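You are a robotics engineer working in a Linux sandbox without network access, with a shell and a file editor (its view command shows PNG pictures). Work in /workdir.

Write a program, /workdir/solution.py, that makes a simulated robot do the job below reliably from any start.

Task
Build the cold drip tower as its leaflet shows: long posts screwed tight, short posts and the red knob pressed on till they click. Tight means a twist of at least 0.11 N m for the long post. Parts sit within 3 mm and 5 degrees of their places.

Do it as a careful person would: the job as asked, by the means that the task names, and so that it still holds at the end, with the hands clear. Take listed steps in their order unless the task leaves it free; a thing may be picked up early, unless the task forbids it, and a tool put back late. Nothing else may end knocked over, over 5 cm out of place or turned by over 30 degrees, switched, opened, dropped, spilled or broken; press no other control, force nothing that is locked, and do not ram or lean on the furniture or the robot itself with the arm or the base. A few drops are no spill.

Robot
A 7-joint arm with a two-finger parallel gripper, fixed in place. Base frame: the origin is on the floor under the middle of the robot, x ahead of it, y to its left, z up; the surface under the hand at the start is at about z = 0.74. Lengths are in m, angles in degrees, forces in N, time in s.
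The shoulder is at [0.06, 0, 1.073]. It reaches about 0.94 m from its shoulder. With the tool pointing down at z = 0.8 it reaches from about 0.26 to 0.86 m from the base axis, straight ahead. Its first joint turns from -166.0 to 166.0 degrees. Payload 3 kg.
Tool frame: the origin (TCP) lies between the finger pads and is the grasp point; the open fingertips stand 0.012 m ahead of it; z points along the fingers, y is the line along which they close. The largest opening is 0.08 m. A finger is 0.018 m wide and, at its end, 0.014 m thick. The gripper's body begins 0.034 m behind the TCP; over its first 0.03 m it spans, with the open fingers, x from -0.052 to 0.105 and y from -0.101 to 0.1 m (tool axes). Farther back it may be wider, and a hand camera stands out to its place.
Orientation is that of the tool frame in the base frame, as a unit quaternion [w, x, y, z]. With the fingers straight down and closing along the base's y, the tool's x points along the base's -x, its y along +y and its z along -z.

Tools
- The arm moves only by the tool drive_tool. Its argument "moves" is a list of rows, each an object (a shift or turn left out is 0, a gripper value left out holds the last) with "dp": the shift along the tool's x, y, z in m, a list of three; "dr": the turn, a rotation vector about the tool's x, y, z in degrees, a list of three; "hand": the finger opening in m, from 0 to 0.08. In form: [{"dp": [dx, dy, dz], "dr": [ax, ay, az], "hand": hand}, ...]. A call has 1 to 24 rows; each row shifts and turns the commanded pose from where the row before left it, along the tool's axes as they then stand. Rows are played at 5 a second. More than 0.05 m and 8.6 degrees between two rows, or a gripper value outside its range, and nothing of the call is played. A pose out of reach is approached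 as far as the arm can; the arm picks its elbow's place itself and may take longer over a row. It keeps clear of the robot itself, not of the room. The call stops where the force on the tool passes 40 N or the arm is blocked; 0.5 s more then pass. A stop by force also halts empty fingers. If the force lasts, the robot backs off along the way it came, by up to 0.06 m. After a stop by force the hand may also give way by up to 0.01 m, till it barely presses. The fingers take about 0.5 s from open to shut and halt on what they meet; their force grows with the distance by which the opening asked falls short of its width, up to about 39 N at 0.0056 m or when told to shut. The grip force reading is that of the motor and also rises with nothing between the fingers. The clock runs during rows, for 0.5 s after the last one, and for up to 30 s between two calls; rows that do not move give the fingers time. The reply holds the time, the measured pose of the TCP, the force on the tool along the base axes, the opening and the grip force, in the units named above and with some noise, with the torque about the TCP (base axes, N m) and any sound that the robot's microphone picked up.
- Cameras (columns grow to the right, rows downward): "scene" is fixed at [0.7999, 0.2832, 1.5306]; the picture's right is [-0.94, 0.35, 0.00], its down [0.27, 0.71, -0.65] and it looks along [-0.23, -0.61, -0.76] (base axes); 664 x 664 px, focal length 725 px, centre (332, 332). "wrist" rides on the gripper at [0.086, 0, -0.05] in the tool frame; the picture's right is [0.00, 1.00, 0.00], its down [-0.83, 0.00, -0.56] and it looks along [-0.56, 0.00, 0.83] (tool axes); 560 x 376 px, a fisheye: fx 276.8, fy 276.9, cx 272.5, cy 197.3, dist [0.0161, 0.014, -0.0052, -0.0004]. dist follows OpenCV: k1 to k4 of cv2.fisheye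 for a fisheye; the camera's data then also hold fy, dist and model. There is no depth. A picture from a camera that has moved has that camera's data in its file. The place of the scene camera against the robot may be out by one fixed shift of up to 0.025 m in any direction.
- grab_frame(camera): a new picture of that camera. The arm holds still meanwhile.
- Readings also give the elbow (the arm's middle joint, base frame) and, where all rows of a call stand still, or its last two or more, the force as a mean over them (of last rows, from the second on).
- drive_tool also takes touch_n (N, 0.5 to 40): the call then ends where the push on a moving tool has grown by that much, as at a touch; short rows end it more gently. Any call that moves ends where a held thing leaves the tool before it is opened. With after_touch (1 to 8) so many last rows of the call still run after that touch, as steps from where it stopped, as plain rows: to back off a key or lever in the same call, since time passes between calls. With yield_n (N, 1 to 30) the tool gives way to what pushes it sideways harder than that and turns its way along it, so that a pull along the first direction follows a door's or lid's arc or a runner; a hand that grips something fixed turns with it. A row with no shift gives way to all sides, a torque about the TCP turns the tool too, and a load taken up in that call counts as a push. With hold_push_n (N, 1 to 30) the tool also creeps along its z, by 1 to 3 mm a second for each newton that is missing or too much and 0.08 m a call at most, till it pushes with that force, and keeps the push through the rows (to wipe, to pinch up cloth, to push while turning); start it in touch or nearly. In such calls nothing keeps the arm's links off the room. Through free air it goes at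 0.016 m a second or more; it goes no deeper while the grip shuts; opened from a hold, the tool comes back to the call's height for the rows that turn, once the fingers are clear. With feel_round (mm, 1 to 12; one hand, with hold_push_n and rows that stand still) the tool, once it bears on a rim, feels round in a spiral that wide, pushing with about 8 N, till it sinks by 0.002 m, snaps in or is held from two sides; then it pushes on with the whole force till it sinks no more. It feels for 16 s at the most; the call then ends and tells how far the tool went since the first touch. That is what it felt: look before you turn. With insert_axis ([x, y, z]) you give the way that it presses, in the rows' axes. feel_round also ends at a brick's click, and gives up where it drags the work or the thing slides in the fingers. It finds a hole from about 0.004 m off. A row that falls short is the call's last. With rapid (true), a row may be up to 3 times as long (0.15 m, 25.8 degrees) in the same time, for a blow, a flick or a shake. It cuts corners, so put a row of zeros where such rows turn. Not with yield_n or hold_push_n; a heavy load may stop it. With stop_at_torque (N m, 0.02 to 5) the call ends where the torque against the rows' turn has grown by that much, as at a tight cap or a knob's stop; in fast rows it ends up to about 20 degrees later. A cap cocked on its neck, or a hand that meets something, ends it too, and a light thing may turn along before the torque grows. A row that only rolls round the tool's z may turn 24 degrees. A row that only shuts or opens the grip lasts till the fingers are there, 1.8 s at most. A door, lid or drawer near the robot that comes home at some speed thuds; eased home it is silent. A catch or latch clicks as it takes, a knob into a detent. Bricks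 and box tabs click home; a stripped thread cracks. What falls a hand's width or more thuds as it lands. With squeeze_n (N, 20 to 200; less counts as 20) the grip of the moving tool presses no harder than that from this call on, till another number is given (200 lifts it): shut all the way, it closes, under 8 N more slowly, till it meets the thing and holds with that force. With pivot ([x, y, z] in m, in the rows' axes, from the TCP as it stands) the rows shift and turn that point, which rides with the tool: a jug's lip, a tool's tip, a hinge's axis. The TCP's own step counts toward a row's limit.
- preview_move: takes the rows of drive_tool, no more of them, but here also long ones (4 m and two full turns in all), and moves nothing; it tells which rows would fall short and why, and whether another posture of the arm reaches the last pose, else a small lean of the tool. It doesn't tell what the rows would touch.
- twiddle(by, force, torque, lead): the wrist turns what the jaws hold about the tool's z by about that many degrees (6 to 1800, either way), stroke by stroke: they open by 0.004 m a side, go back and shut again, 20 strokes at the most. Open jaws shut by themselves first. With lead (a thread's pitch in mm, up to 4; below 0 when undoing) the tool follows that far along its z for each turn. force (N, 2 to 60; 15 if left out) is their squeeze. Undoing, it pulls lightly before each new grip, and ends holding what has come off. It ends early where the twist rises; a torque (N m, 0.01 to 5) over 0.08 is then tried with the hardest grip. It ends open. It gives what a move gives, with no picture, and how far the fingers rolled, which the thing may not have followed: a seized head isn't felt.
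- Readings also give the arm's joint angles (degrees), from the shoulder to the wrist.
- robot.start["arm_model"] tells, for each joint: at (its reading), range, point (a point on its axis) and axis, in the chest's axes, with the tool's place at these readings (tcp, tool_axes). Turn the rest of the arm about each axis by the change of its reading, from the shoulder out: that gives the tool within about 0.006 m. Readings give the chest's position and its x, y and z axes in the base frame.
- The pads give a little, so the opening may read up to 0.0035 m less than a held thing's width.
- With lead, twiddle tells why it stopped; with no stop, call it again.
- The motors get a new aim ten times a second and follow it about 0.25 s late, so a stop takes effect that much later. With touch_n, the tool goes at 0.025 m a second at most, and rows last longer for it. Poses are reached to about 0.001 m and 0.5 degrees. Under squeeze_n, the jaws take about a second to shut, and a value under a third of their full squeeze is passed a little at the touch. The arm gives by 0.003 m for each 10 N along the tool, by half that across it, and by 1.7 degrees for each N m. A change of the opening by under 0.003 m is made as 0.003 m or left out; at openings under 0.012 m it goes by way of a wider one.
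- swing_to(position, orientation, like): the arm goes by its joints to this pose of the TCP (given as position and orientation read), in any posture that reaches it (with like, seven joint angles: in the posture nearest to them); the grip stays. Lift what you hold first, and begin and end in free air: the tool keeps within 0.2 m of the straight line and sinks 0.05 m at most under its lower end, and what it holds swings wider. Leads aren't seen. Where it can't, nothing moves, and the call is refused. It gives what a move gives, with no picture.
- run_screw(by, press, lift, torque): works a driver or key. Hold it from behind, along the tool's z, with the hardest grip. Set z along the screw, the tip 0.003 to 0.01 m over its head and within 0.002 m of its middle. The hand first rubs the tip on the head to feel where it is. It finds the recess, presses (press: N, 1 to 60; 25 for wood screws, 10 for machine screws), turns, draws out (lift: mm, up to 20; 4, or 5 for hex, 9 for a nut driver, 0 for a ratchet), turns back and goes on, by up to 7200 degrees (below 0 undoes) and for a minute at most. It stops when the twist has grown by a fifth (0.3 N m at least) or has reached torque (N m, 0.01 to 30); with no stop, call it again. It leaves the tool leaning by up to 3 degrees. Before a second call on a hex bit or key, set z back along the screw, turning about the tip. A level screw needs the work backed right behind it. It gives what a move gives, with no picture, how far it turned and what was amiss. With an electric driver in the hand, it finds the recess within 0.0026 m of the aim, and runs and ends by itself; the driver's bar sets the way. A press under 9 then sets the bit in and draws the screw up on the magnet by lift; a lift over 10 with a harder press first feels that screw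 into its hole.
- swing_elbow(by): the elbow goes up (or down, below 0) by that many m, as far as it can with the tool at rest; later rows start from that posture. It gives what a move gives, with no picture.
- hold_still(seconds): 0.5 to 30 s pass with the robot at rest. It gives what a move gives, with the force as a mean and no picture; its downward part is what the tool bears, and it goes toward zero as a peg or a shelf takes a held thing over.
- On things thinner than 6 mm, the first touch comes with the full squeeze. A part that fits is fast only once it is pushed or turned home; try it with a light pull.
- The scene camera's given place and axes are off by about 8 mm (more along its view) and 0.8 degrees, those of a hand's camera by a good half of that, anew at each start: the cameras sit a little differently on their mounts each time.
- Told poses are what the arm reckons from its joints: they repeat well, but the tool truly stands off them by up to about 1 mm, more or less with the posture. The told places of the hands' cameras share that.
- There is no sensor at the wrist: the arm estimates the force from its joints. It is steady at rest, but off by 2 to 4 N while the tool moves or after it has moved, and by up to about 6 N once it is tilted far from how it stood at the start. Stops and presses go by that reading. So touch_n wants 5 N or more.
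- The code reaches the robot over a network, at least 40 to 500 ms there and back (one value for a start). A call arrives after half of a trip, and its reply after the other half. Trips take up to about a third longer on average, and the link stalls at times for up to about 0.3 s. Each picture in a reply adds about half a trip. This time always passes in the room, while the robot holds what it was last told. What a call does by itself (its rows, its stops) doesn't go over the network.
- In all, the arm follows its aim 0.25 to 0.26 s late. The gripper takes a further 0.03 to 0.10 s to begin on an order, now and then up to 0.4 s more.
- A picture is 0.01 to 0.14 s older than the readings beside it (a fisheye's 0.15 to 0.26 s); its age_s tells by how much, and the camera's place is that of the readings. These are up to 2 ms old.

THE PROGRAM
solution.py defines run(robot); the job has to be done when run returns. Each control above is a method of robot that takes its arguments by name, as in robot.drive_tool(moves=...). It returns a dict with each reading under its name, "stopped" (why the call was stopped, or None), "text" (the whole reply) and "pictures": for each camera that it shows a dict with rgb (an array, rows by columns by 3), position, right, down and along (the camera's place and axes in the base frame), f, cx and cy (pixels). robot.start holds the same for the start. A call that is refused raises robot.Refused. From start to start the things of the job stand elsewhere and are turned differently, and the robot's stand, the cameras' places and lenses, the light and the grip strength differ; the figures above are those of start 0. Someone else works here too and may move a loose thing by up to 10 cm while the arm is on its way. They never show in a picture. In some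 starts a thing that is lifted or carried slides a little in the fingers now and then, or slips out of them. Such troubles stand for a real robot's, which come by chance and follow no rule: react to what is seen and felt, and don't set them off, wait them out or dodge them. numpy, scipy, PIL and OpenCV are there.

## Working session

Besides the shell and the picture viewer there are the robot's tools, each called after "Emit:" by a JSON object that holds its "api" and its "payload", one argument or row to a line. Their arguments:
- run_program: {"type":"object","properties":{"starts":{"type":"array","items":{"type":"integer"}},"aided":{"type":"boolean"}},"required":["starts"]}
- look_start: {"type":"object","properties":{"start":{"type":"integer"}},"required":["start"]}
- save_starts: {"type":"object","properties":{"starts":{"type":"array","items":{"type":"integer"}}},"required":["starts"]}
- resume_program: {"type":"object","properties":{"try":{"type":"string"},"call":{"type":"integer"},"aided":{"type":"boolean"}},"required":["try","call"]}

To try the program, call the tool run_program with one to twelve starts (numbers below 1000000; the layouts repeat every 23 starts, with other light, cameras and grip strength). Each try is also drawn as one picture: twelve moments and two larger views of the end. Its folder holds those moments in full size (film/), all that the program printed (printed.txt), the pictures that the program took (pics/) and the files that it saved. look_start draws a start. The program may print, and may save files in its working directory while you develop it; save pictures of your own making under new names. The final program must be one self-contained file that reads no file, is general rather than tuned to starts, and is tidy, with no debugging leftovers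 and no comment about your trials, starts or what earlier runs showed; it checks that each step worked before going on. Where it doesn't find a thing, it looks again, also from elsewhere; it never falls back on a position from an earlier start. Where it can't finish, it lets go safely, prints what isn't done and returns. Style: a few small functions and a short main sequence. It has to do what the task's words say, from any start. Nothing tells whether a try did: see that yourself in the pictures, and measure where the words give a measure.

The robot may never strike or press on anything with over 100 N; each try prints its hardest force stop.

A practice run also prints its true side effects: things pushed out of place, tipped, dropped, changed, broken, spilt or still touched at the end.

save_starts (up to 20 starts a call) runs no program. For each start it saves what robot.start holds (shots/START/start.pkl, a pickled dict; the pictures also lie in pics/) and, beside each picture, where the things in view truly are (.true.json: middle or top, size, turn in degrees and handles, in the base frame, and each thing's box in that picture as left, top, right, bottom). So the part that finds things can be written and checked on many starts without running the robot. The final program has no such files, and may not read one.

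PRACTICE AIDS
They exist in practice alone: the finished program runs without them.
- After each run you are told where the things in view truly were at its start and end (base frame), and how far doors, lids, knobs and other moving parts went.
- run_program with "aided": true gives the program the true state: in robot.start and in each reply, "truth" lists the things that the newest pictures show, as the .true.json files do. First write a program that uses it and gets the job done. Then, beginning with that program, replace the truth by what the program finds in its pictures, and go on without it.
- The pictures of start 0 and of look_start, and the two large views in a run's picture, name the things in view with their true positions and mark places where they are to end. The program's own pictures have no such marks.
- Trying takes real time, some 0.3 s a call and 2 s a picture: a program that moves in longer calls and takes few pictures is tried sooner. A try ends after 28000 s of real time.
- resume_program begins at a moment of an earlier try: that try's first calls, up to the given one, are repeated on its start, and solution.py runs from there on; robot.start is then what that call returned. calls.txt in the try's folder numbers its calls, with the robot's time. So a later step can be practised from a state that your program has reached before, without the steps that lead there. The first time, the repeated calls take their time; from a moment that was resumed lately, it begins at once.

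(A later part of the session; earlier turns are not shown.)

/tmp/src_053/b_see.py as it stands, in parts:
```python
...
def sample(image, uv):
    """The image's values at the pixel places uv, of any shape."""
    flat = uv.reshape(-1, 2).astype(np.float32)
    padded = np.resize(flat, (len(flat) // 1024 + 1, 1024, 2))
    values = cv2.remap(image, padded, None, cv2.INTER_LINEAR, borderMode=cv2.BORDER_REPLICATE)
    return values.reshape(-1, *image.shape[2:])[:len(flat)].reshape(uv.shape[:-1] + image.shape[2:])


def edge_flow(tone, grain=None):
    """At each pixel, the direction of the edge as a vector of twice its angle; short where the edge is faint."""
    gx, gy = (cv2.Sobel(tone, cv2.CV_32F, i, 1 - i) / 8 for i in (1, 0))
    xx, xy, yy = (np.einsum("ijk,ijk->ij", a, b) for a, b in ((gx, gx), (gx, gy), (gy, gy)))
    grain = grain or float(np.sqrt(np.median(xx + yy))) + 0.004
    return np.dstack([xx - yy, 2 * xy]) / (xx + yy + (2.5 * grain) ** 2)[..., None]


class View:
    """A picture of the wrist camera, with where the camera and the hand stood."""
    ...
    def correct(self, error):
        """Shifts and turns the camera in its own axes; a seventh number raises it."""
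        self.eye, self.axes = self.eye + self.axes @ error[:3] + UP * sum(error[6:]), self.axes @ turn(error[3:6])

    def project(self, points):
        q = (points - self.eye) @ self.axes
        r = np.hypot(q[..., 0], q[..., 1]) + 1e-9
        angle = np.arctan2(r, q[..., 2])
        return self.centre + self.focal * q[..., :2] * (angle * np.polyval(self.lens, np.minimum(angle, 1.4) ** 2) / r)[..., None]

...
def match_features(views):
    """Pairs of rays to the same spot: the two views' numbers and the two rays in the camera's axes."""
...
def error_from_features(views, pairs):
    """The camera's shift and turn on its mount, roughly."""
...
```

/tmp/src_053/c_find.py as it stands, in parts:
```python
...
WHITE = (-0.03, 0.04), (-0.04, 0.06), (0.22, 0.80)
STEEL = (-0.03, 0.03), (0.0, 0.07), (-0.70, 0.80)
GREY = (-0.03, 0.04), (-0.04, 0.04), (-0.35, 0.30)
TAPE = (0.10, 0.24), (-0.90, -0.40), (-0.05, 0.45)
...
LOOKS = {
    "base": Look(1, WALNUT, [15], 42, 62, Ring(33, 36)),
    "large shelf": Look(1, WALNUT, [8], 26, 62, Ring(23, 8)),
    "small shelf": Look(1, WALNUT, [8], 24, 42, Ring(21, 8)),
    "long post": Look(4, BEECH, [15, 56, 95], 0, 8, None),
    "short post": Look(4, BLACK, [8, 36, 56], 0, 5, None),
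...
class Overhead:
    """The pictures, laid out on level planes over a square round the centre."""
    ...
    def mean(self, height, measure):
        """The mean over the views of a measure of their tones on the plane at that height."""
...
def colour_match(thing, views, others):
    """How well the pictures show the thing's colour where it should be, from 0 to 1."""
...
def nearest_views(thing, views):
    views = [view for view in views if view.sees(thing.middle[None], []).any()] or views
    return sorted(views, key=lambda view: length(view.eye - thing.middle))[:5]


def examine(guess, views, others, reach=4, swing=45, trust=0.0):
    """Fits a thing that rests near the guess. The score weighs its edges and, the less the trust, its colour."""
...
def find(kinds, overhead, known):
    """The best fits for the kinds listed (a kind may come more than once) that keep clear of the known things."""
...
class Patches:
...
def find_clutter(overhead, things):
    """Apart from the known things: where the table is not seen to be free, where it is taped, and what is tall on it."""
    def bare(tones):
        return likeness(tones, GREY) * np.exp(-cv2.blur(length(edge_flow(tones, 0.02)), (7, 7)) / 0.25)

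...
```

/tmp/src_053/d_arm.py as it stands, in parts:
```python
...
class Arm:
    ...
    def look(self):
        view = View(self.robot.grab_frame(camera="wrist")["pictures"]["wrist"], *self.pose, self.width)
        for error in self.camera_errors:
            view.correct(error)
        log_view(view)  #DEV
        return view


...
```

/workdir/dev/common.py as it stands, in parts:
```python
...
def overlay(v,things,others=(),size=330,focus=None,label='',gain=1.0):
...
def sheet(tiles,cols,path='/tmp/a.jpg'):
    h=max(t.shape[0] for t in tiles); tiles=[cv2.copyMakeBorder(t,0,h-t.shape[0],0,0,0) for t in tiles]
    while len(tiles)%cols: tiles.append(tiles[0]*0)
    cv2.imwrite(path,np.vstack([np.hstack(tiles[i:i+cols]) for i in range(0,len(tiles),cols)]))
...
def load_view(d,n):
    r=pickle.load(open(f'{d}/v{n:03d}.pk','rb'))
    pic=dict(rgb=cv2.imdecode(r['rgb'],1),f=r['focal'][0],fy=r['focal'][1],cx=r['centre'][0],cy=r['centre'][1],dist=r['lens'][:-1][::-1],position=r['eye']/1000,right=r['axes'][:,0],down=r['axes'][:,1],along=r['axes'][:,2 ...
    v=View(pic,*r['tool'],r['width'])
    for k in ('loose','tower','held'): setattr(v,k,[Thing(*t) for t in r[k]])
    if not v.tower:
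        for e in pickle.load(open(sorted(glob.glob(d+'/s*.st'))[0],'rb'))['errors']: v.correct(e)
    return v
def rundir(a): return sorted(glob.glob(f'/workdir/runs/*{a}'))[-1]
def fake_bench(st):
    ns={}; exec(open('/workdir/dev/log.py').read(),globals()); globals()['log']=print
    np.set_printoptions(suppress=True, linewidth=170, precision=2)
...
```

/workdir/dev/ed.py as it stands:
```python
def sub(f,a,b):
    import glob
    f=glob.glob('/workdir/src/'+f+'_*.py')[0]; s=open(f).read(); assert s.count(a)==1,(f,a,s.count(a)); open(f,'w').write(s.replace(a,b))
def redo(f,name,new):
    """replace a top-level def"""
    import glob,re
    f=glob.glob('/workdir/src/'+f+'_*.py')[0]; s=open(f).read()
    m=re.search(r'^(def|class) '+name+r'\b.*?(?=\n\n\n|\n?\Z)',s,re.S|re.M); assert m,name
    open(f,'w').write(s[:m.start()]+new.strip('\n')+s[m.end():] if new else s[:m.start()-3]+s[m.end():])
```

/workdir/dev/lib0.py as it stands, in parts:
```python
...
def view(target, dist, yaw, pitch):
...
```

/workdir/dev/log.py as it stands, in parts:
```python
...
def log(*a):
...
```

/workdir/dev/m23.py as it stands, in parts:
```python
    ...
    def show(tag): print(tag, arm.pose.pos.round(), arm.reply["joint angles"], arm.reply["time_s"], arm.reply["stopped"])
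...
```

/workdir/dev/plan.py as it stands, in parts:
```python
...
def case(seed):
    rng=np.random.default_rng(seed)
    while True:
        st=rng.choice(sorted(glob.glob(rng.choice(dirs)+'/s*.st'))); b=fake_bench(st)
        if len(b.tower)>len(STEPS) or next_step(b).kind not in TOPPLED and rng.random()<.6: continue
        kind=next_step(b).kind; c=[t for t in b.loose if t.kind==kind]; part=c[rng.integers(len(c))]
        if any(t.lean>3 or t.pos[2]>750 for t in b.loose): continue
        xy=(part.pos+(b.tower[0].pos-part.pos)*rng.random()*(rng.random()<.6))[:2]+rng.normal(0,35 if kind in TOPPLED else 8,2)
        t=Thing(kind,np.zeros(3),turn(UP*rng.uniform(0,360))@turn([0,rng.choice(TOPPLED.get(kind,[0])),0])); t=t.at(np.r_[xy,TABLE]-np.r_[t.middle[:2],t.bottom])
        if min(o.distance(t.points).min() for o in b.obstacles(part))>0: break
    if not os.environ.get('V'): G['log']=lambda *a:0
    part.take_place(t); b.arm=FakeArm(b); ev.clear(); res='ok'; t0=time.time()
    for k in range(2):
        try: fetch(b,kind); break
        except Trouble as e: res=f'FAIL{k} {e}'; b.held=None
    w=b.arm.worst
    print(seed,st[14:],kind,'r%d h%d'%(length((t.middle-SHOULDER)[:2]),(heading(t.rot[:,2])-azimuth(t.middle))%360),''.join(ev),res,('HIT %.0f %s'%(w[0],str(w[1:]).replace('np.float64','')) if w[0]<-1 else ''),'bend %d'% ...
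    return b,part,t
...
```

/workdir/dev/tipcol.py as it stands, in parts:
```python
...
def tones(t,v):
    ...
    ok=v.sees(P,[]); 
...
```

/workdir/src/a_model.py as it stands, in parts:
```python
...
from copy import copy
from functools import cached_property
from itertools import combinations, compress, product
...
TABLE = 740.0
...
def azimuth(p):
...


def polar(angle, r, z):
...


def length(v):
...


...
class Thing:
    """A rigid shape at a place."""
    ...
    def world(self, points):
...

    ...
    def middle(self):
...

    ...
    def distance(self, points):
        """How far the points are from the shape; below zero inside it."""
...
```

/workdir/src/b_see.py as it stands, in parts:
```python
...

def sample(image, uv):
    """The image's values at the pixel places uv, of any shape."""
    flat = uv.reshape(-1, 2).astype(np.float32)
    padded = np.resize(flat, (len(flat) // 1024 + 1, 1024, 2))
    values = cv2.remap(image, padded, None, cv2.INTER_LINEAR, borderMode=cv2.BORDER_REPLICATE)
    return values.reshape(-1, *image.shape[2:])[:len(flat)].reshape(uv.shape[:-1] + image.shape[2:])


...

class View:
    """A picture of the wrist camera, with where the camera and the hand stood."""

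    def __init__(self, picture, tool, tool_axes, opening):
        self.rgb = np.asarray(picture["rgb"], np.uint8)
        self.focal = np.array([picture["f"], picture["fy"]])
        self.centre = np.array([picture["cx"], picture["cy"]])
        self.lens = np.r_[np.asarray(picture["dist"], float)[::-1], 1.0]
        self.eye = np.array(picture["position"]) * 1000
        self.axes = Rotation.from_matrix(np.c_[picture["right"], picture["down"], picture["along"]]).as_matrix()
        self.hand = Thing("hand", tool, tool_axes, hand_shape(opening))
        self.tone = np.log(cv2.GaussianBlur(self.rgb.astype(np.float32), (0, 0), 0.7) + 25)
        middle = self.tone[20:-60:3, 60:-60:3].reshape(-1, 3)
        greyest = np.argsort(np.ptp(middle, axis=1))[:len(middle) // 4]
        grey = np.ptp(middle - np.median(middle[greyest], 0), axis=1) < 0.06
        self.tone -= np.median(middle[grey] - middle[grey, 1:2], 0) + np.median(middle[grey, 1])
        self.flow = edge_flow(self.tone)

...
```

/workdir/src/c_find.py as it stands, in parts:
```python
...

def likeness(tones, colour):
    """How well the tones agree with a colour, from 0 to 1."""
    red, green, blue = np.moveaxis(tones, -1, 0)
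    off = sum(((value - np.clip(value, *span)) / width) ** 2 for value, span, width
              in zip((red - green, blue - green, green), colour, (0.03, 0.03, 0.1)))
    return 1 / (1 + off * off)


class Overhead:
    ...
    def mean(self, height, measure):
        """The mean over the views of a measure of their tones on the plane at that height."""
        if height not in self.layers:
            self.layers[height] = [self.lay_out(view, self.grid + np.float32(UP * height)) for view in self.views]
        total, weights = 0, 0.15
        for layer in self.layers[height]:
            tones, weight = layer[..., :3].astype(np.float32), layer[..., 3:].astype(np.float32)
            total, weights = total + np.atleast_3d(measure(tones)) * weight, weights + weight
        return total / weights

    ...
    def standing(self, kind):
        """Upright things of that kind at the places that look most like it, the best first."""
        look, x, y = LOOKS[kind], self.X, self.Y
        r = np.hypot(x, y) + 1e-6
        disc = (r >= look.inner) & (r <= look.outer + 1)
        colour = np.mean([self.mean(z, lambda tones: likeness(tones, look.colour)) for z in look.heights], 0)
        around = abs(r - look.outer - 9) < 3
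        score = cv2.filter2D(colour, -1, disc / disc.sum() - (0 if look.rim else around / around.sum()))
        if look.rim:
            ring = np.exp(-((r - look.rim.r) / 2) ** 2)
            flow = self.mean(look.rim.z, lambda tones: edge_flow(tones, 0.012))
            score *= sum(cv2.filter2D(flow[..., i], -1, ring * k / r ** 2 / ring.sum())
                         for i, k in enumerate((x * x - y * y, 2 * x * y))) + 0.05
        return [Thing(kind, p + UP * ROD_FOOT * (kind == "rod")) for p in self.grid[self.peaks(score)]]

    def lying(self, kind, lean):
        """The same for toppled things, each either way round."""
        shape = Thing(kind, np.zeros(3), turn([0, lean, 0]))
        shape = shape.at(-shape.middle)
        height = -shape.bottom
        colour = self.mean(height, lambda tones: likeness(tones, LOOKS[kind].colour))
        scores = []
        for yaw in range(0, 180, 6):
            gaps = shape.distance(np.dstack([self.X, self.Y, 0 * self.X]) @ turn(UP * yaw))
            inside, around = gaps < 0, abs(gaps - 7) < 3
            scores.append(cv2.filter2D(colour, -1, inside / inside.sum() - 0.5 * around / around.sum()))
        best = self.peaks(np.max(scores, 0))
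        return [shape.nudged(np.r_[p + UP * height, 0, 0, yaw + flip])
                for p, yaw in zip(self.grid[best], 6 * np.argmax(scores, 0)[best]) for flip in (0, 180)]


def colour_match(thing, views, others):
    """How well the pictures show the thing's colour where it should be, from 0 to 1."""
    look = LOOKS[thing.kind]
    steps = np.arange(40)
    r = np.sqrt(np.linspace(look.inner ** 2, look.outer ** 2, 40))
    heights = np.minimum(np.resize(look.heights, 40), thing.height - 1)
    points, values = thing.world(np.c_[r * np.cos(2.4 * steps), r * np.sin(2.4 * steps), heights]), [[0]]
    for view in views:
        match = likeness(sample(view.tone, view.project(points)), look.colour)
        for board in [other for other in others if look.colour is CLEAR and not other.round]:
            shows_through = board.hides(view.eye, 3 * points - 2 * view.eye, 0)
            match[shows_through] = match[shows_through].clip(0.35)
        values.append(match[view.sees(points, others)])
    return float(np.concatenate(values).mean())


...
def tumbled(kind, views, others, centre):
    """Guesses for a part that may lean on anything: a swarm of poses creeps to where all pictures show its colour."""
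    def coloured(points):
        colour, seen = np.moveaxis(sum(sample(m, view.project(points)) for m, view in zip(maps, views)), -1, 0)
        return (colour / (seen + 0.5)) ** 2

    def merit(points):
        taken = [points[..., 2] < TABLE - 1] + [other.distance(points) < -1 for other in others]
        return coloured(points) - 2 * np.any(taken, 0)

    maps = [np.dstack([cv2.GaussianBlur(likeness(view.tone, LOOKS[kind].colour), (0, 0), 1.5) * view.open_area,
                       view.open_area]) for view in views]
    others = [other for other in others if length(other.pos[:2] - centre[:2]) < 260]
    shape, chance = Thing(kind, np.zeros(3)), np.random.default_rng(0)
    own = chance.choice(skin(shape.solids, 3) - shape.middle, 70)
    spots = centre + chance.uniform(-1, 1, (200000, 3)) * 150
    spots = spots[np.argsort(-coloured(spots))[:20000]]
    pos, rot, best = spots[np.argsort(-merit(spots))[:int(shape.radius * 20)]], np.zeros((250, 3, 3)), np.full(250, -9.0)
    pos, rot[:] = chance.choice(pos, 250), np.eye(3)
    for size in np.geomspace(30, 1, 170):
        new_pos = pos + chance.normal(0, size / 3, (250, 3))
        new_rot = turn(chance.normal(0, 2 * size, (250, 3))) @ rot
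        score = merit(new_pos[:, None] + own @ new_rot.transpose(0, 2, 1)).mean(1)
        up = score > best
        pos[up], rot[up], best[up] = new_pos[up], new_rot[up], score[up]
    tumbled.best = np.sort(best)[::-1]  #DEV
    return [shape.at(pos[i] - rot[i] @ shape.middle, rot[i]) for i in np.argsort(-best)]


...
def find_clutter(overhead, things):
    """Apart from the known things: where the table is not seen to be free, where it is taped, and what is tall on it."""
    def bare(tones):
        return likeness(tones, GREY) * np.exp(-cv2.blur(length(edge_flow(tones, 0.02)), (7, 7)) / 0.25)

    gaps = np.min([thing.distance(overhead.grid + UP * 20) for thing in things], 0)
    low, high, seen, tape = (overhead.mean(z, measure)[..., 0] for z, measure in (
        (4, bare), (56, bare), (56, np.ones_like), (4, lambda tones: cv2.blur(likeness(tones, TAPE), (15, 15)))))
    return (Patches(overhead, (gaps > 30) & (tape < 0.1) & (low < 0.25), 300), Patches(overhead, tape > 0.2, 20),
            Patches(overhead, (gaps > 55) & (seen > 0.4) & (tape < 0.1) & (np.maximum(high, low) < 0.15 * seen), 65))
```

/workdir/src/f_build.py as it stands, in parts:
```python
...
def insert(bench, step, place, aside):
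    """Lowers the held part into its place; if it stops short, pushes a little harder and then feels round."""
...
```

Emit:
{"api": "run_program", "payload": {
  "starts": [452,453,454,455,456,457]
}}

```text
start 452: the program ran to its end; ended at 1092 s after 469 calls; force stops 0; side effects: none; picture: runs/056_start452/film.png
truly, at the start (base frame, m): drip tower base middle [0.711, 0.056, 0.758], turned 162.0 degrees; cork coaster middle [0.619, 0.257, 0.744], turned 93.0 degrees; glass carafe middle [0.547, 0.038, 0.77], turned 99.0 degrees; carafe collar middle [0.772, 0.229, 0.748], turned -65.0 degrees; large shelf middle [0.686, -0.145, 0.75], turned -80.0 degrees; amber grounds glass middle [0.536, 0.195, 0.768], turned 170.0 degrees; filter disc middle [0.551, 0.409, 0.761], turned -88.0 degrees; spreader dish middle [0.647, 0.381, 0.747], turned 105.0 degrees; small shelf middle [0.764, 0.4, 0.745], turned -143.0 degrees; blue water glass middle [0.515, 0.282, 0.768], turned -153.0 degrees; valve rod middle [0.692, -0.292, 0.781], turned -110.0 degrees; water glass lid middle [0.5, -0.067, 0.747], turned -18.0 degrees; long post middle [0.83, -0.046, 0.799], turned 68.0 degrees; long post middle [0.843, -0.102, 0.799], turned 108.0 degrees; long post middle [0.913, -0.134, 0.799], turned 90.0 degrees; long post middle [0.867, -0.206, 0.799], turned 117.0 degrees
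truly, at the end (base frame, m): drip tower base middle [0.711, 0.055, 0.758], turned 161.0 degrees; cork coaster middle [0.711, 0.055, 0.766], turned -30.0 degrees; glass carafe middle [0.711, 0.055, 0.8], turned 65.0 degrees; large shelf middle [0.71, 0.055, 0.878], turned -19.0 degrees; amber grounds glass middle [0.71, 0.056, 0.885], turned 150.0 degrees; spreader dish middle [0.71, 0.055, 0.915], turned 72.0 degrees; small shelf middle [0.711, 0.055, 0.946], turned 161.0 degrees; blue water glass middle [0.711, 0.055, 0.963], turned -172.0 degrees; water glass lid middle [0.711, 0.055, 0.992], turned 0.0 degrees; long post middle [0.679, 0.12, 0.822], turned 65.0 degrees; long post middle [0.743, -0.01, 0.822], turned -162.0 degrees; long post middle [0.646, 0.023, 0.822], turned 165.0 degrees; short post middle [0.731, 0.013, 0.916], turned -173.0 degrees; short post middle [0.69, 0.097, 0.916], turned -20.0 degrees; short post middle [0.668, 0.034, 0.916], turned 53.0 degrees; valve knob middle [0.711, 0.055, 1.01], turned -31.0 degrees
A mishap: a part has slipped from the fingers.
The tower is built.

start 453: the program ran to its end; ended at 1428 s after 553 calls; force stops 0; side effects: none; picture: runs/056_start453/film.png
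truly, at the start (base frame, m): drip tower base middle [0.635, 0.136, 0.758], turned -90.0 degrees; cork coaster middle [0.375, 0.256, 0.744], turned 169.0 degrees; glass carafe middle [0.498, 0.17, 0.77], turned -80.0 degrees; carafe collar middle [0.483, 0.39, 0.748], turned 123.0 degrees; large shelf middle [0.649, -0.056, 0.75], turned -16.0 degrees; amber grounds glass middle [0.638, 0.353, 0.768], turned -114.0 degrees; filter disc middle [0.768, 0.155, 0.761], turned -55.0 degrees; spreader dish middle [0.751, 0.411, 0.747], turned -102.0 degrees; small shelf middle [0.639, 0.514, 0.745], turned 45.0 degrees; blue water glass middle [0.729, 0.272, 0.768], turned 69.0 degrees; valve rod middle [0.597, -0.196, 0.781], turned -79.0 degrees; water glass lid middle [0.374, 0.111, 0.747], turned -34.0 degrees; long post middle [0.777, 0.04, 0.799], turned 112.0 degrees; long post middle [0.815, -0.025, 0.799], turned 76.0 degrees; long post middle [0.867, -0.023, 0.799], turned 58.0 degrees; long post middle [0.826, -0.083, 0.799], turned 76.0 degrees
truly, at the end (base frame, m): drip tower base middle [0.634, 0.135, 0.758], turned -90.0 degrees; cork coaster middle [0.634, 0.134, 0.766], turned 138.0 degrees; glass carafe middle [0.635, 0.134, 0.8], turned -85.0 degrees; large shelf middle [0.634, 0.135, 0.878], turned 1.0 degrees; amber grounds glass middle [0.634, 0.135, 0.885], turned -129.0 degrees; spreader dish middle [0.634, 0.135, 0.915], turned -68.0 degrees; small shelf middle [0.635, 0.135, 0.946], turned 91.0 degrees; blue water glass middle [0.635, 0.135, 0.963], turned 40.0 degrees; water glass lid middle [0.634, 0.135, 0.992], turned -33.0 degrees; long post middle [0.583, 0.084, 0.822], turned 126.0 degrees; long post middle [0.582, 0.186, 0.822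], turned 140.0 degrees; long post middle [0.685, 0.084, 0.822], turned 79.0 degrees; short post middle [0.668, 0.103, 0.916], turned 175.0 degrees; short post middle [0.601, 0.168, 0.916], turned -11.0 degrees; short post middle [0.602, 0.102, 0.916], turned 139.0 degrees; valve knob middle [0.635, 0.135, 1.01], turned -19.0 degrees
A mishap: a part has slipped from the fingers.
A mishap: a part has slipped from the fingers.
The tower is built.

start 454: the program ran to its end; ended at 191 s after 73 calls; force stops 0; side effects: none; picture: runs/056_start454/film.png
truly, at the start (base frame, m): drip tower base middle [0.678, 0.163, 0.758], turned -90.0 degrees; cork coaster middle [0.507, 0.245, 0.744], turned -77.0 degrees; glass carafe middle [0.453, 0.412, 0.77], turned 121.0 degrees; carafe collar middle [0.696, 0.547, 0.748], turned -129.0 degrees; large shelf middle [0.67, -0.023, 0.75], turned -4.0 degrees; amber grounds glass middle [0.529, 0.144, 0.768], turned 148.0 degrees; filter disc middle [0.818, 0.426, 0.761], turned 105.0 degrees; spreader dish middle [0.566, 0.519, 0.747], turned 143.0 degrees; small shelf middle [0.809, 0.316, 0.745], turned -87.0 degrees; blue water glass middle [0.702, 0.315, 0.768], turned -86.0 degrees; valve rod middle [0.684, -0.17, 0.781], turned -101.0 degrees; water glass lid middle [0.468, -0.057, 0.747], turned -119.0 degrees; long post middle [0.801, 0.029, 0.799], turned 86.0 degrees; long post middle [0.886, -0.016, 0.799], turned 61.0 degrees; long post middle [0.859, -0.101, 0.799], turned 103.0 degrees; long post middle [0.738, -0.183, 0.799], turned 99.0 degrees
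truly, at the end (base frame, m): drip tower base middle [0.678, 0.163, 0.758], turned -90.0 degrees; cork coaster middle [0.507, 0.245, 0.744], turned -77.0 degrees; glass carafe middle [0.453, 0.412, 0.77], turned 121.0 degrees; carafe collar middle [0.696, 0.547, 0.748], turned -129.0 degrees; large shelf middle [0.67, -0.023, 0.75], turned -4.0 degrees; amber grounds glass middle [0.529, 0.144, 0.768], turned 148.0 degrees; filter disc middle [0.818, 0.426, 0.761], turned 105.0 degrees; spreader dish middle [0.566, 0.519, 0.747], turned 143.0 degrees; small shelf middle [0.809, 0.316, 0.745], turned -87.0 degrees; blue water glass middle [0.702, 0.315, 0.768], turned -86.0 degrees; valve rod middle [0.684, -0.17, 0.781], turned -101.0 degrees; water glass lid middle [0.468, -0.057, 0.747], turned -119.0 degrees; long post middle [0.801, 0.029, 0.799], turned 86.0 degrees; long post middle [0.886, -0.016, 0.799], turned 61.0 degrees; long post middle [0.859, -0.101, 0.799], turned 103.0 degrees; long post middle [0.738, -0.183, 0.799], turned 99.0 degrees
Stopped: not to be seen: lid.
Not done: coaster, carafe, collar, long post, long post, long post, long post, large shelf, amber glass, filter, spreader, short post, short post, short post, short post, small shelf, blue glass, rod, lid, knob, last check.

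start 455: the program ran to its end; ended at 1303 s after 562 calls; force stops 0; side effects: none; picture: runs/056_start455/film.png
truly, at the start (base frame, m): drip tower base middle [0.67, -0.064, 0.758], turned -166.0 degrees; cork coaster middle [0.422, -0.037, 0.744], turned 122.0 degrees; glass carafe middle [0.421, 0.181, 0.77], turned 136.0 degrees; carafe collar middle [0.53, 0.092, 0.748], turned -91.0 degrees; large shelf middle [0.646, -0.257, 0.75], turned -60.0 degrees; amber grounds glass middle [0.568, 0.2, 0.768], turned -71.0 degrees; filter disc middle [0.615, 0.31, 0.761], turned 80.0 degrees; spreader dish middle [0.535, 0.348, 0.747], turned 54.0 degrees; small shelf middle [0.72, 0.312, 0.745], turned 170.0 degrees; blue water glass middle [0.758, 0.125, 0.768], turned 124.0 degrees; valve rod middle [0.659, -0.385, 0.781], turned -103.0 degrees; water glass lid middle [0.629, -0.523, 0.747], turned -2.0 degrees; long post middle [0.793, -0.235, 0.799], turned 97.0 degrees; long post middle [0.826, -0.298, 0.799], turned 66.0 degrees; long post middle [0.83, -0.358, 0.799], turned 103.0 degrees; long post middle [0.89, -0.327, 0.799], turned 98.0 degrees
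truly, at the end (base frame, m): drip tower base middle [0.669, -0.064, 0.758], turned -165.0 degrees; cork coaster middle [0.67, -0.064, 0.766], turned 135.0 degrees; glass carafe middle [0.67, -0.063, 0.8], turned 106.0 degrees; large shelf middle [0.669, -0.064, 0.878], turned -76.0 degrees; amber grounds glass middle [0.669, -0.064, 0.885], turned -102.0 degrees; spreader dish middle [0.669, -0.064, 0.915], turned 9.0 degrees; small shelf middle [0.67, -0.064, 0.946], turned 104.0 degrees; blue water glass middle [0.669, -0.064, 0.963], turned 108.0 degrees; water glass lid middle [0.669, -0.063, 0.992], turned 24.0 degrees; long post middle [0.705, -0.002, 0.822], turned 162.0 degrees; long post middle [0.607, -0.027, 0.822], turned 149.0 degrees; long post middle [0.632, -0.126, 0.822], turned -123.0 degrees; long post middle [0.731, -0.1, 0.822], turned -62.0 degrees; short post middle [0.629, -0.04, 0.916], turned 45.0 degrees; short post middle [0.709, -0.088, 0.916], turned -106.0 degrees; short post middle [0.646, -0.104, 0.916], turned 147.0 degrees
A mishap: the coaster did not come between the fingers.
The tower is built.

start 456: the program ran to its end; ended at 1148 s after 521 calls; force stops 0; side effects: none; picture: runs/056_start456/film.png
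truly, at the start (base frame, m): drip tower base middle [0.606, 0.095, 0.758], turned 1.0 degrees; cork coaster middle [0.743, 0.046, 0.744], turned 167.0 degrees; glass carafe middle [0.454, 0.256, 0.77], turned 13.0 degrees; carafe collar middle [0.575, 0.235, 0.748], turned -62.0 degrees; large shelf middle [0.663, -0.092, 0.75], turned -106.0 degrees; amber grounds glass middle [0.55, 0.311, 0.768], turned 6.0 degrees; filter disc middle [0.722, 0.157, 0.761], turned 87.0 degrees; spreader dish middle [0.747, 0.429, 0.747], turned -33.0 degrees; small shelf middle [0.764, 0.296, 0.745], turned -100.0 degrees; blue water glass middle [0.619, 0.474, 0.768], turned -140.0 degrees; valve rod middle [0.702, -0.215, 0.781], turned -59.0 degrees; water glass lid middle [0.411, -0.026, 0.747], turned -33.0 degrees; long post middle [0.828, -0.022, 0.799], turned 80.0 degrees; long post middle [0.875, -0.03, 0.799], turned 90.0 degrees; long post middle [0.863, -0.118, 0.799], turned 95.0 degrees; long post middle [0.876, -0.199, 0.799], turned 92.0 degrees
truly, at the end (base frame, m): drip tower base middle [0.606, 0.094, 0.758], turned 1.0 degrees; cork coaster middle [0.606, 0.093, 0.766], turned -133.0 degrees; glass carafe middle [0.606, 0.094, 0.8], turned -16.0 degrees; large shelf middle [0.605, 0.093, 0.878], turned -89.0 degrees; amber grounds glass middle [0.605, 0.092, 0.885], turned -24.0 degrees; spreader dish middle [0.606, 0.092, 0.915], turned -152.0 degrees; small shelf middle [0.606, 0.093, 0.946], turned 1.0 degrees; blue water glass middle [0.605, 0.093, 0.963], turned -155.0 degrees; water glass lid middle [0.605, 0.093, 0.992], turned -17.0 degrees; long post middle [0.656, 0.145, 0.822], turned 140.0 degrees; long post middle [0.554, 0.144, 0.822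], turned 120.0 degrees; long post middle [0.556, 0.042, 0.822], turned 100.0 degrees; short post middle [0.573, 0.06, 0.916], turned 84.0 degrees; short post middle [0.638, 0.127, 0.916], turned 111.0 degrees; short post middle [0.639, 0.061, 0.916], turned 23.0 degrees; short post middle [0.572, 0.126, 0.916], turned 35.0 degrees
The tower is built.

start 457: the program ran to its end; ended at 1273 s after 545 calls; force stops 0; side effects: none; picture: runs/056_start457/film.png
truly, at the start (base frame, m): drip tower base middle [0.669, 0.215, 0.758], turned -94.0 degrees; cork coaster middle [0.452, 0.241, 0.744], turned -31.0 degrees; glass carafe middle [0.604, 0.383, 0.77], turned 9.0 degrees; carafe collar middle [0.532, 0.532, 0.748], turned -12.0 degrees; large shelf middle [0.641, 0.043, 0.75], turned -12.0 degrees; amber grounds glass middle [0.735, 0.581, 0.768], turned -103.0 degrees; filter disc middle [0.716, 0.489, 0.761], turned 164.0 degrees; spreader dish middle [0.45, 0.634, 0.747], turned -143.0 degrees; small shelf middle [0.744, 0.4, 0.745], turned -78.0 degrees; blue water glass middle [0.634, 0.593, 0.768], turned -114.0 degrees; valve rod middle [0.688, -0.127, 0.781], turned -77.0 degrees; water glass lid middle [0.934, -0.054, 0.747], turned -119.0 degrees; long post middle [0.753, 0.106, 0.799], turned 97.0 degrees; long post middle [0.824, 0.036, 0.799], turned 53.0 degrees; long post middle [0.81, -0.054, 0.799], turned 89.0 degrees; long post middle [0.753, -0.141, 0.799], turned 86.0 degrees
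truly, at the end (base frame, m): drip tower base middle [0.668, 0.213, 0.758], turned -94.0 degrees; cork coaster middle [0.668, 0.213, 0.766], turned -50.0 degrees; glass carafe middle [0.668, 0.214, 0.8], turned -10.0 degrees; large shelf middle [0.667, 0.213, 0.878], turned -4.0 degrees; amber grounds glass middle [0.667, 0.212, 0.885], turned 87.0 degrees; small shelf middle [0.667, 0.214, 0.946], turned -95.0 degrees; blue water glass middle [0.667, 0.215, 0.963], turned -100.0 degrees; water glass lid middle [0.668, 0.214, 0.992], turned -7.0 degrees; long post middle [0.715, 0.159, 0.822], turned 113.0 degrees; long post middle [0.722, 0.26, 0.822], turned 114.0 degrees; long post middle [0.613, 0.166, 0.822], turned 118.0 degrees; long post middle [0.62, 0.268, 0.822], turned 110.0 degrees; short post middle [0.636, 0.248, 0.916], turned 129.0 degrees; short post middle [0.697, 0.178, 0.916], turned -178.0 degrees; short post middle [0.631, 0.183, 0.916], turned 73.0 degrees; short post middle [0.702, 0.243, 0.916], turned 64.0 degrees
A mishap: a part has slipped from the fingers.
A mishap: a part has slipped from the fingers.
The tower is built.
```

```bash
cd /workdir; grep "found" runs/056_start454/log.txt | cut -c1-250; grep -h "^found" runs/05[2356]_*/log.txt | cut -c1-160 | sed 's/np.float64//g' | tail -24; grep -n "def log_call" -A10 dev/log.py; grep -h -B1 "rolled" runs/055_start446/log.txt | cut -c1-240 | head -12; cd dev; python - <<'E'
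from common import *
d=rundir('056_start454')
vs=[load_view(d,i) for i in range(9)]
lid=Thing('lid',[468,-57,740]); co=Thing('coaster',[507,245,740])
tiles=[]
for t in (lid,co):
    for v in nearest_views(t,vs)[:4]:
        tiles.append(overlay(v,[],focus=t,size=280))
        tn=np.median(sample(v.tone,v.project(t.world([[15*np.cos(a),15*np.sin(a),t.height] for a in range(12)]))),0)
        print(t.kind,round(length(v.eye-t.pos)),np.array([tn[0]-tn[1],tn[2]-tn[1],tn[1]]),sample(v.rgb,v.project(t.world([[15,0,t.height]]))),colour_match(t,[v],[]))
    print(examine(t,vs,[]).score,examine(t,vs,[],trust=1).score)
sheet(tiles,4)
E
```

```text
found [('spreader', 0.31), ('carafe', 0.22), ('coaster', 0.22), ('lid', 0.08)]
found [('spreader', 0.32), ('carafe', 0.19), ('coaster', 0.12), ('lid', 0.07)]
found [('knob', 0.44), ('coaster', 0.35), ('carafe', 0.27), ('lid', 0.07)]
found [('rod', 0.46), ('short post', 0.45), ('carafe', 0.41), ('spreader', 0.38)]
found [('collar', 0.52), ('blue glass', 0.51), ('spreader', 0.46), ('carafe', 0.44)]
found [('blue glass', 0.52), ('rod', 0.52), ('carafe', 0.51), ('spreader', 0.47)]
found [('spreader', 0.46), ('blue glass', 0.44), ('rod', 0.43), ('carafe', 0.41)]
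found [('blue glass', 0.53), ('carafe', 0.52), ('rod', 0.51), ('spreader', 0.48)]
found [('collar', 0.52), ('rod', 0.51), ('carafe', 0.5), ('blue glass', 0.48)]
found [('spreader', 0.44), ('blue glass', 0.44), ('rod', 0.43), ('carafe', 0.33)]
found [('long post', 0.57), ('rod', 0.53), ('blue glass', 0.52), ('carafe', 0.28)]
found [('rod', 0.46), ('blue glass', 0.44), ('spreader', 0.41), ('carafe', 0.39)]
found [('rod', 0.48), ('spreader', 0.45), ('amber glass', 0.44), ('carafe', 0.2)]
found [('blue glass', 0.49), ('collar', 0.49), ('spreader', 0.49), ('carafe', 0.37)]
found [('short post', 0.4), ('spreader', 0.4), ('short post', 0.4), ('carafe', 0.3)]
found [('blue glass', 0.45), ('rod', 0.43), ('carafe', 0.4), ('spreader', 0.36)]
found [('rod', 0.53), ('collar', 0.52), ('spreader', 0.46), ('carafe', 0.35)]
found [('blue glass', 0.49), ('rod', 0.44), ('carafe', 0.44), ('spreader', 0.41)]
found [('rod', 0.51), ('spreader', 0.5), ('collar', 0.48), ('carafe', 0.44)]
found [('collar', 0.57), ('blue glass', 0.55), ('rod', 0.54), ('carafe', 0.47)]
found [('carafe', 0.55), ('spreader', 0.55), ('blue glass', 0.54), ('rod', 0.51)]
found [('spreader', 0.31), ('carafe', 0.22), ('coaster', 0.22), ('lid', 0.08)]
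found [('spreader', 0.32), ('carafe', 0.19), ('coaster', 0.12), ('lid', 0.07)]
found [('knob', 0.44), ('coaster', 0.35), ('carafe', 0.27), ('lid', 0.07)]
found [('blue glass', 0.53), ('rod', 0.52), ('carafe', 0.49), ('spreader', 0.48)]
found [('rod', 0.45), ('blue glass', 0.45), ('carafe', 0.4), ('spreader', 0.39)]
found [('blue glass', 0.5), ('rod', 0.48), ('spreader', 0.45), ('carafe', 0.36)]
7:def log_call(arm, control, args):
8-    _S['calls'] += 1; r = arm.reply; args = {k: v for k, v in args.items() if k != 'squeeze_n'}
9-    with open('full.txt', 'a') as f: print('#', _S['calls'], control, {k: (len(v) if k == 'moves' else v) for k, v in args.items()}, '\n', r['text'], file=f)
10-    if r['stopped'] or control != 'drive_tool' or len(args) > 1 or 'hand' in args['moves'][0] or 'heard' in r:
11-        log('    #%d t%.0f' % (_S['calls'], r['time_s']), control[:5], {k: (len(v) if k == 'moves' else v) for k, v in args.items()}, arm.pose.pos, 'F', r['wrist_force'], 'w', arm.width, r.get('heard', '').upper(), (r['stopped'] or '')[:150])
12-def _th(ts): return [(t.kind, t.pos.copy(), t.rot.copy()) for t in ts]
13-def log_view(v):
14-    _S['calls'] += 1; b = _S['bench']
15-    d = dict(rgb=cv2.imencode('.png', v.rgb)[1], focal=v.focal, centre=v.centre, lens=v.lens, eye=v.eye, axes=v.axes, tool=(v.hand.pos, v.hand.rot), width=b.arm.width,
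16-             loose=_th(t for t in b.loose if t is not b.held), tower=_th(b.tower), held=_th([b.carried()] if b.held else []))
17-    _pk.dump(d, open('v%03d.pk' % _S['n'], 'wb')); log('    view', _S['n']); _S['n'] += 1
    #94 t247 twidd {'by': 1440, 'force': 15, 'torque': 0.16, 'lead': 1.0} [779.2 137.2 859.7] F [-0.9, -0.2, 0.9] w 35.2  
  rolled 1070.0
    #95 t266 twidd {'by': 1440, 'force': 15, 'torque': 0.16, 'lead': 1.0} [779.4 137.1 859.5] F [0.6, 0.4, 0.9] w 35.2  the twist at the wrist rose to the torque asked for
  rolled 2.0
--
    #133 t381 twidd {'by': 1440, 'force': 15, 'torque': 0.16, 'lead': 1.0} [677.7 135.5 860.1] F [0.5, 0.2, -0.7] w 34.0  
  rolled 1070.0
    #134 t400 twidd {'by': 1440, 'force': 15, 'torque': 0.16, 'lead': 1.0} [677.4 135.1 860.2] F [1.0, -0.4, -0.7] w 34.0  the twist at the wrist rose to the torque asked for
  rolled 12.0
--
    #152 t492 twidd {'by': 1440, 'force': 15, 'torque': 0.16, 'lead': 1.0} [679.5  33.3 857.8] F [-0.6, 0.5, -0.2] w 34.0  the twist at the wrist rose to the torque asked for
  rolled 1032.0Traceback (most recent call last):
  File "<stdin>", line 3, in <module>
  File "/workdir/dev/common.py", line 80, in load_view
    for e in pickle.load(open(sorted(glob.glob(d+'/s*.st'))[0],'rb'))['errors']: v.correct(e)
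                              ~~~~~~~~~~~~~~~~~~~~~~~~~~~~~^^^
IndexError: list index out of range
```

View /tmp/a.jpg

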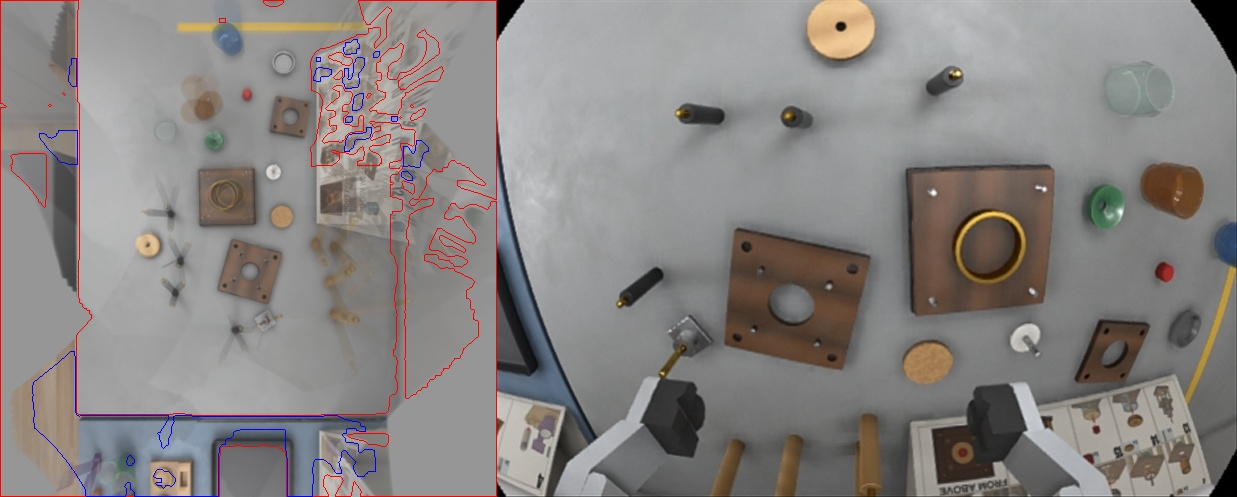

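```bash
cd /workdir; for d in runs/05[356]_*; do echo -n "${d: -3}:$(grep -c 'torque asked' $d/log.txt)/$(grep -c 'SNAP\|CLICK' $d/log.txt) "; done; echo; cat >> dev/common.py <<'E'
def raw_view(d,n):
    r=pickle.load(open(f'{d}/v{n:03d}.pk','rb'))
    pic=dict(rgb=cv2.imdecode(r['rgb'],1),f=r['focal'][0],fy=r['focal'][1],cx=r['centre'][0],cy=r['centre'][1],dist=r['lens'][:-1][::-1],position=r['eye']/1000,right=r['axes'][:,0],down=r['axes'][:,1],along=r['axes'][:,2])
    return View(pic,*r['tool'],r['width'])
def survey_views(d,n=9):
    vs=[raw_view(d,i) for i in range(n)]; e=error_from_features(vs[:9],match_features(vs[:9]))
    for v in vs: v.correct(e)
    return vs
E
cd dev; python - <<'E'
from common import *
vs=survey_views(rundir('056_start454'))
lid=Thing('lid',[468,-57,740]); co=Thing('coaster',[507,245,740]); ca=Thing('carafe',[453,412,740])
tiles=[]
for t in (lid,co,ca):
    for v in nearest_views(t,vs)[:4]:
        tn=np.median(sample(v.tone,v.project(t.world([[15*np.cos(a),15*np.sin(a),min(36,t.height)] for a in range(12)]))),0)
        tb=np.median(sample(v.tone,v.project(t.world([[50*np.cos(a),50*np.sin(a),0] for a in range(12)]))),0)
        print(t.kind,vs.index(v),round(length(v.eye-t.pos)),np.array([tn[0]-tn[1],tn[2]-tn[1],tn[1]]),'table',np.array([tb[0]-tb[1],tb[2]-tb[1],tb[1]]),sample(v.rgb,v.project(t.world([[15,0,t.height]]))),round(colour_match(t,[v],[]),2))
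    print(examine(t,vs,[]).score,examine(t,vs,[],trust=1).score)
sheet([overlay(vs[i],[],size=560) for i in (0,1)],2,'/tmp/s454.jpg')
E
```

```text
433:4/5 435:4/5 436:4/5 437:4/5 438:4/5 439:4/5 446:4/5 447:4/5 448:4/5 449:4/5 450:4/5 451:4/5 452:4/5 453:4/5 454:0/0 455:4/5 456:4/5 457:4/5 
lid 8 337 [ 0.   -0.13  0.  ] table [-0.  0.  0.] [[254 254 218]] 0.0
lid 0 343 [-0.   -0.12 -0.  ] table [ 0. -0.  0.] [[253 253 213]] 0.0
lid 1 359 [-0.   -0.18 -0.  ] table [ 0.  0. -0.] [[254 254 205]] 0.0
0.0009298815097135956 0.5427230883518519
coaster 3 328 [ 0.08 -0.39 -0.09] table [ 0.01 -0.05 -0.01] [[248 223 142]] 0.1
coaster 2 347 [ 0.1 -0.4 -0.1] table [ 0.03 -0.06 -0.05] [[254 231 147]] 0.18
coaster 1 367 [ 0.01 -0.37 -0.01] table [-0. -0.  0.] [[253 249 161]] 0.0
coaster 5 403 [-0.01 -0.32  0.14] table [-0.02 -0.02  0.14] [[253 239 155]] 0.0
0.21989764308879114 0.7163977596157717
carafe 2 350 [ 0.   -0.   -0.01] table [ 0.02 -0.05 -0.02] [[209 209 189]] 0.16
carafe 4 397 [-0.06 -0.02  0.  ] table [-0.03 -0.    0.02] [[222 222 206]] 0.97
carafe 3 417 [-0.02 -0.08 -0.04] table [ 0.   -0.05 -0.01] [[233 236 218]] 0.32
carafe 1 467 [-0.01 -0.07 -0.01] table [-0.   -0.01  0.  ] [[230 234 213]] 0.24
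0.22478629550246967 0.34750114775829305
```

View /tmp/s454.jpg

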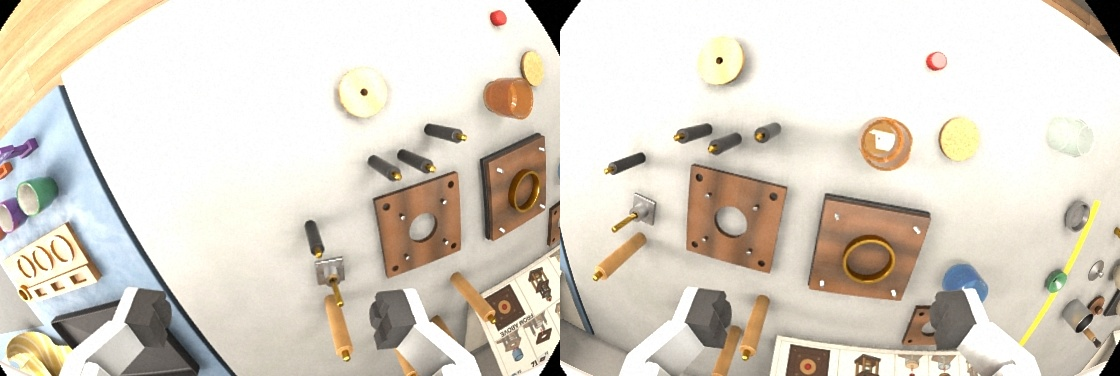

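```bash
cd /workdir && cp -r src /tmp/src_056 && python - <<'E'
import sys; sys.path.insert(0,'dev')
from ed import *
sub('b','''        middle = self.tone[20:-60:3, 60:-60:3].reshape(-1, 3)
        greyest = np.argsort(np.ptp(middle, axis=1))[:len(middle) // 4]
        grey = np.ptp(middle - np.median(middle[greyest], 0), axis=1) < 0.06
        self.tone -= np.median(middle[grey] - middle[grey, 1:2], 0) + np.median(middle[grey, 1])
''','''        table = table_tone(self.tone[20:-60:3, 60:-60:3].reshape(-1, 3))
        self.tone, self.ceiling = self.tone - table, OVEREXPOSED - table
''')
sub('b','''class View:
''','''def table_tone(tones):
    """The tone of the grey table among these. Overexposed ones tell of its brightness, but not of its cast."""
    sound, white = tones[tones.max(1) < OVEREXPOSED], tones[tones.min(1) > OVEREXPOSED]
    greyest = np.argsort(np.ptp(sound, axis=1))[:len(sound) // 4]
    grey = sound[np.ptp(sound - np.median(sound[greyest], 0), axis=1) < 0.06]
    return np.median(grey - grey[:, 1:2], 0) + np.median(np.r_[grey[:, 1], white[:, 1]])


class View:
''')
sub('b','''def sample(image, uv):''','''OVEREXPOSED = np.log(248 + 25)


def sample(image, uv):''')
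redo('c','likeness','''
def likeness(view, tones, colour):
    """How well tones of the view agree with a colour, from 0 to 1. Overexposed ones may be brighter than they show."""
    (red, green, blue), burnt = np.moveaxis(tones, -1, 0), np.moveaxis(tones > view.ceiling, -1, 0)
    reds, blues, greens = colour
    green = green + burnt[1] * (np.maximum(red - reds[1], blue - blues[1]).clip(greens[0]) - green).clip(0)
    red = red + burnt[0] * (green + reds[0] - red).clip(0)
    blue = blue + burnt[2] * (green + blues[0] - blue).clip(0)
    off = sum(((value - np.clip(value, *span)) / width) ** 2 for value, span, width
              in zip((red - green, blue - green, green), colour, (0.03, 0.03, 0.1)))
    return 1 / (1 + off * off + np.float32(2) * (burnt.all(0) & (colour not in (WHITE, STEEL, GREY))))
''')
sub('c','''        for layer in self.layers[height]:
''','''        for view, layer in zip(self.views, self.layers[height]):
''')
sub('c','measure(tones)) * weight','measure(view, tones)) * weight')
sub('c','lambda tones: likeness(tones, look.colour)','partial(likeness, colour=look.colour)')
sub('c','lambda tones: edge_flow(tones, 0.012)','lambda _, tones: edge_flow(tones, 0.012)')
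sub('c','lambda tones: likeness(tones, LOOKS[kind].colour)','partial(likeness, colour=LOOKS[kind].colour)')
sub('c','likeness(sample(view.tone','likeness(view, sample(view.tone')
sub('c','likeness(view.tone, LOOKS','likeness(view, view.tone, LOOKS')
sub('c','''    def bare(tones):
        return likeness(tones, GREY) * np.exp(-cv2.blur(length(edge_flow(tones, 0.02)), (7, 7)) / 0.25)
''','''    def bare(view, tones):
        return likeness(view, tones, GREY) * np.exp(-cv2.blur(length(edge_flow(tones, 0.02)), (7, 7)) / 0.25)

    def taped(view, tones):
        return cv2.blur(likeness(view, tones, TAPE), (15, 15))
''')
sub('c','''(56, np.ones_like), (4, lambda tones: cv2.blur(likeness(tones, TAPE), (15, 15)))))''','''(56, lambda _, tones: np.ones_like(tones)), (4, taped)))''')
sub('a','from functools import cached_property','from functools import cached_property, partial')
E
grep -n "likeness(" src/*.py | cut -c1-120
cat > dev/surv.py <<'E'
"""surv.py RUN[:gain] ... : offline survey"""
from common import *
import common
def gained(d,n,g):
    r=pickle.load(open(f'{d}/v{n:03d}.pk','rb'))
    pic=dict(rgb=np.clip(cv2.imdecode(r['rgb'],1)*g,0,255).astype('u1'),f=r['focal'][0],fy=r['focal'][1],cx=r['centre'][0],cy=r['centre'][1],dist=r['lens'][:-1][::-1],position=r['eye']/1000,right=r['axes'][:,0],down=r['axes'][:,1],along=r['axes'][:,2])
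    return View(pic,*r['tool'],r['width'])
for a in sys.argv[1:]:
    r,_,g=a.partition(':'); d=rundir(r); t0=time.time()
    vs=[gained(d,i,float(g or 1)) for i in range(9)]; e=error_from_features(vs,match_features(vs))
    for v in vs: v.correct(e)
    mid=azimuth(vs[1].hand.pos); oh=Overhead(vs,polar(mid,600,TABLE),620)
    fits=find([k for k,l in LOOKS.items() for _ in range(l.count)],oh,[])
    lay=int(d.split('start')[-1])%23
    ref=[x for x in sorted(glob.glob('/workdir/runs/0[3-9]*_start*')) if int(x.split('start')[-1])%23==lay and int(x.split('start')[-1])>=400 and len(glob.glob(x+'/s*.st'))>19][-1]
    b=fake_bench(sorted(glob.glob(ref+'/s*.st'))[0]); T=b.loose+b.tower
    bad=[(f.thing.kind,f.thing.pos.round()) for f in fits if min(length(t.pos-f.thing.pos) for t in T if t.kind==f.thing.kind)>6]
    cover=find_clutter(oh,T+b.fixed[:3])[0]
    spots=np.array([polar(mid+a,r,TABLE+10) for a in range(-35,36,2) for r in range(400,700,15)])
    print(a,'burnt %.2f'%np.mean([(v.rgb.min(2)>248).mean() for v in vs]),[(f.thing.kind,round(f.score,2)) for f in fits[-4:]],'BAD' if bad or len(fits)<21 else '',bad or '','covered %.2f'%(cover.distance(spots)<=0).mean(),'%.0fs'%(time.time()-t0),flush=True)
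E
cd dev; (python surv.py 056_start454 056_start454:1.15 056_start452 056_start455 > /tmp/o1 2>&1 &) ; python surv.py 056_start452:1.7 056_start455:1.7 053_start436 055_start446; sleep 8; cat /tmp/o1
```

```text
src/c_find.py:49:def likeness(view, tones, colour):
src/c_find.py:131:        match = likeness(view, sample(view.tone, view.project(points)), look.colour)
src/c_find.py:213:    maps = [np.dstack([cv2.GaussianBlur(likeness(view, view.tone, LOOKS[kind].colour), (0, 0), 1.5) * 
src/c_find.py:287:        return likeness(view, tones, GREY) * np.exp(-cv2.blur(length(edge_flow(tones, 0.02)), (7, 7)) 
src/c_find.py:290:        return cv2.blur(likeness(view, tones, TAPE), (15, 15))
056_start452:1.7 burnt 0.16 [('spreader', 0.55), ('blue glass', 0.55), ('rod', 0.51), ('carafe', 0.44)]   covered 0.00 17s
056_start455:1.7 burnt 0.19 [('filter', 0.5), ('spreader', 0.47), ('rod', 0.46), ('carafe', 0.41)]   covered 0.00 18s
053_start436 burnt 0.00 [('blue glass', 0.44), ('spreader', 0.44), ('rod', 0.42), ('carafe', 0.33)]   covered 0.00 18s
055_start446 burnt 0.00 [('blue glass', 0.49), ('spreader', 0.49), ('collar', 0.48), ('carafe', 0.37)]   covered 0.00 15s
056_start454 burnt 0.16 [('collar', 0.52), ('rod', 0.47), ('spreader', 0.47), ('carafe', 0.35)]   covered 0.00 17s
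056_start454:1.15 burnt 0.32 [('spreader', 0.45), ('rod', 0.44), ('lid', 0.42), ('carafe', 0.16)]   covered 0.00 17s
056_start452 burnt 0.00 [('collar', 0.57), ('blue glass', 0.55), ('rod', 0.54), ('carafe', 0.47)]   covered 0.00 17s
056_start455 burnt 0.00 [('blue glass', 0.53), ('rod', 0.51), ('carafe', 0.49), ('spreader', 0.48)]   covered 0.00 16s
```

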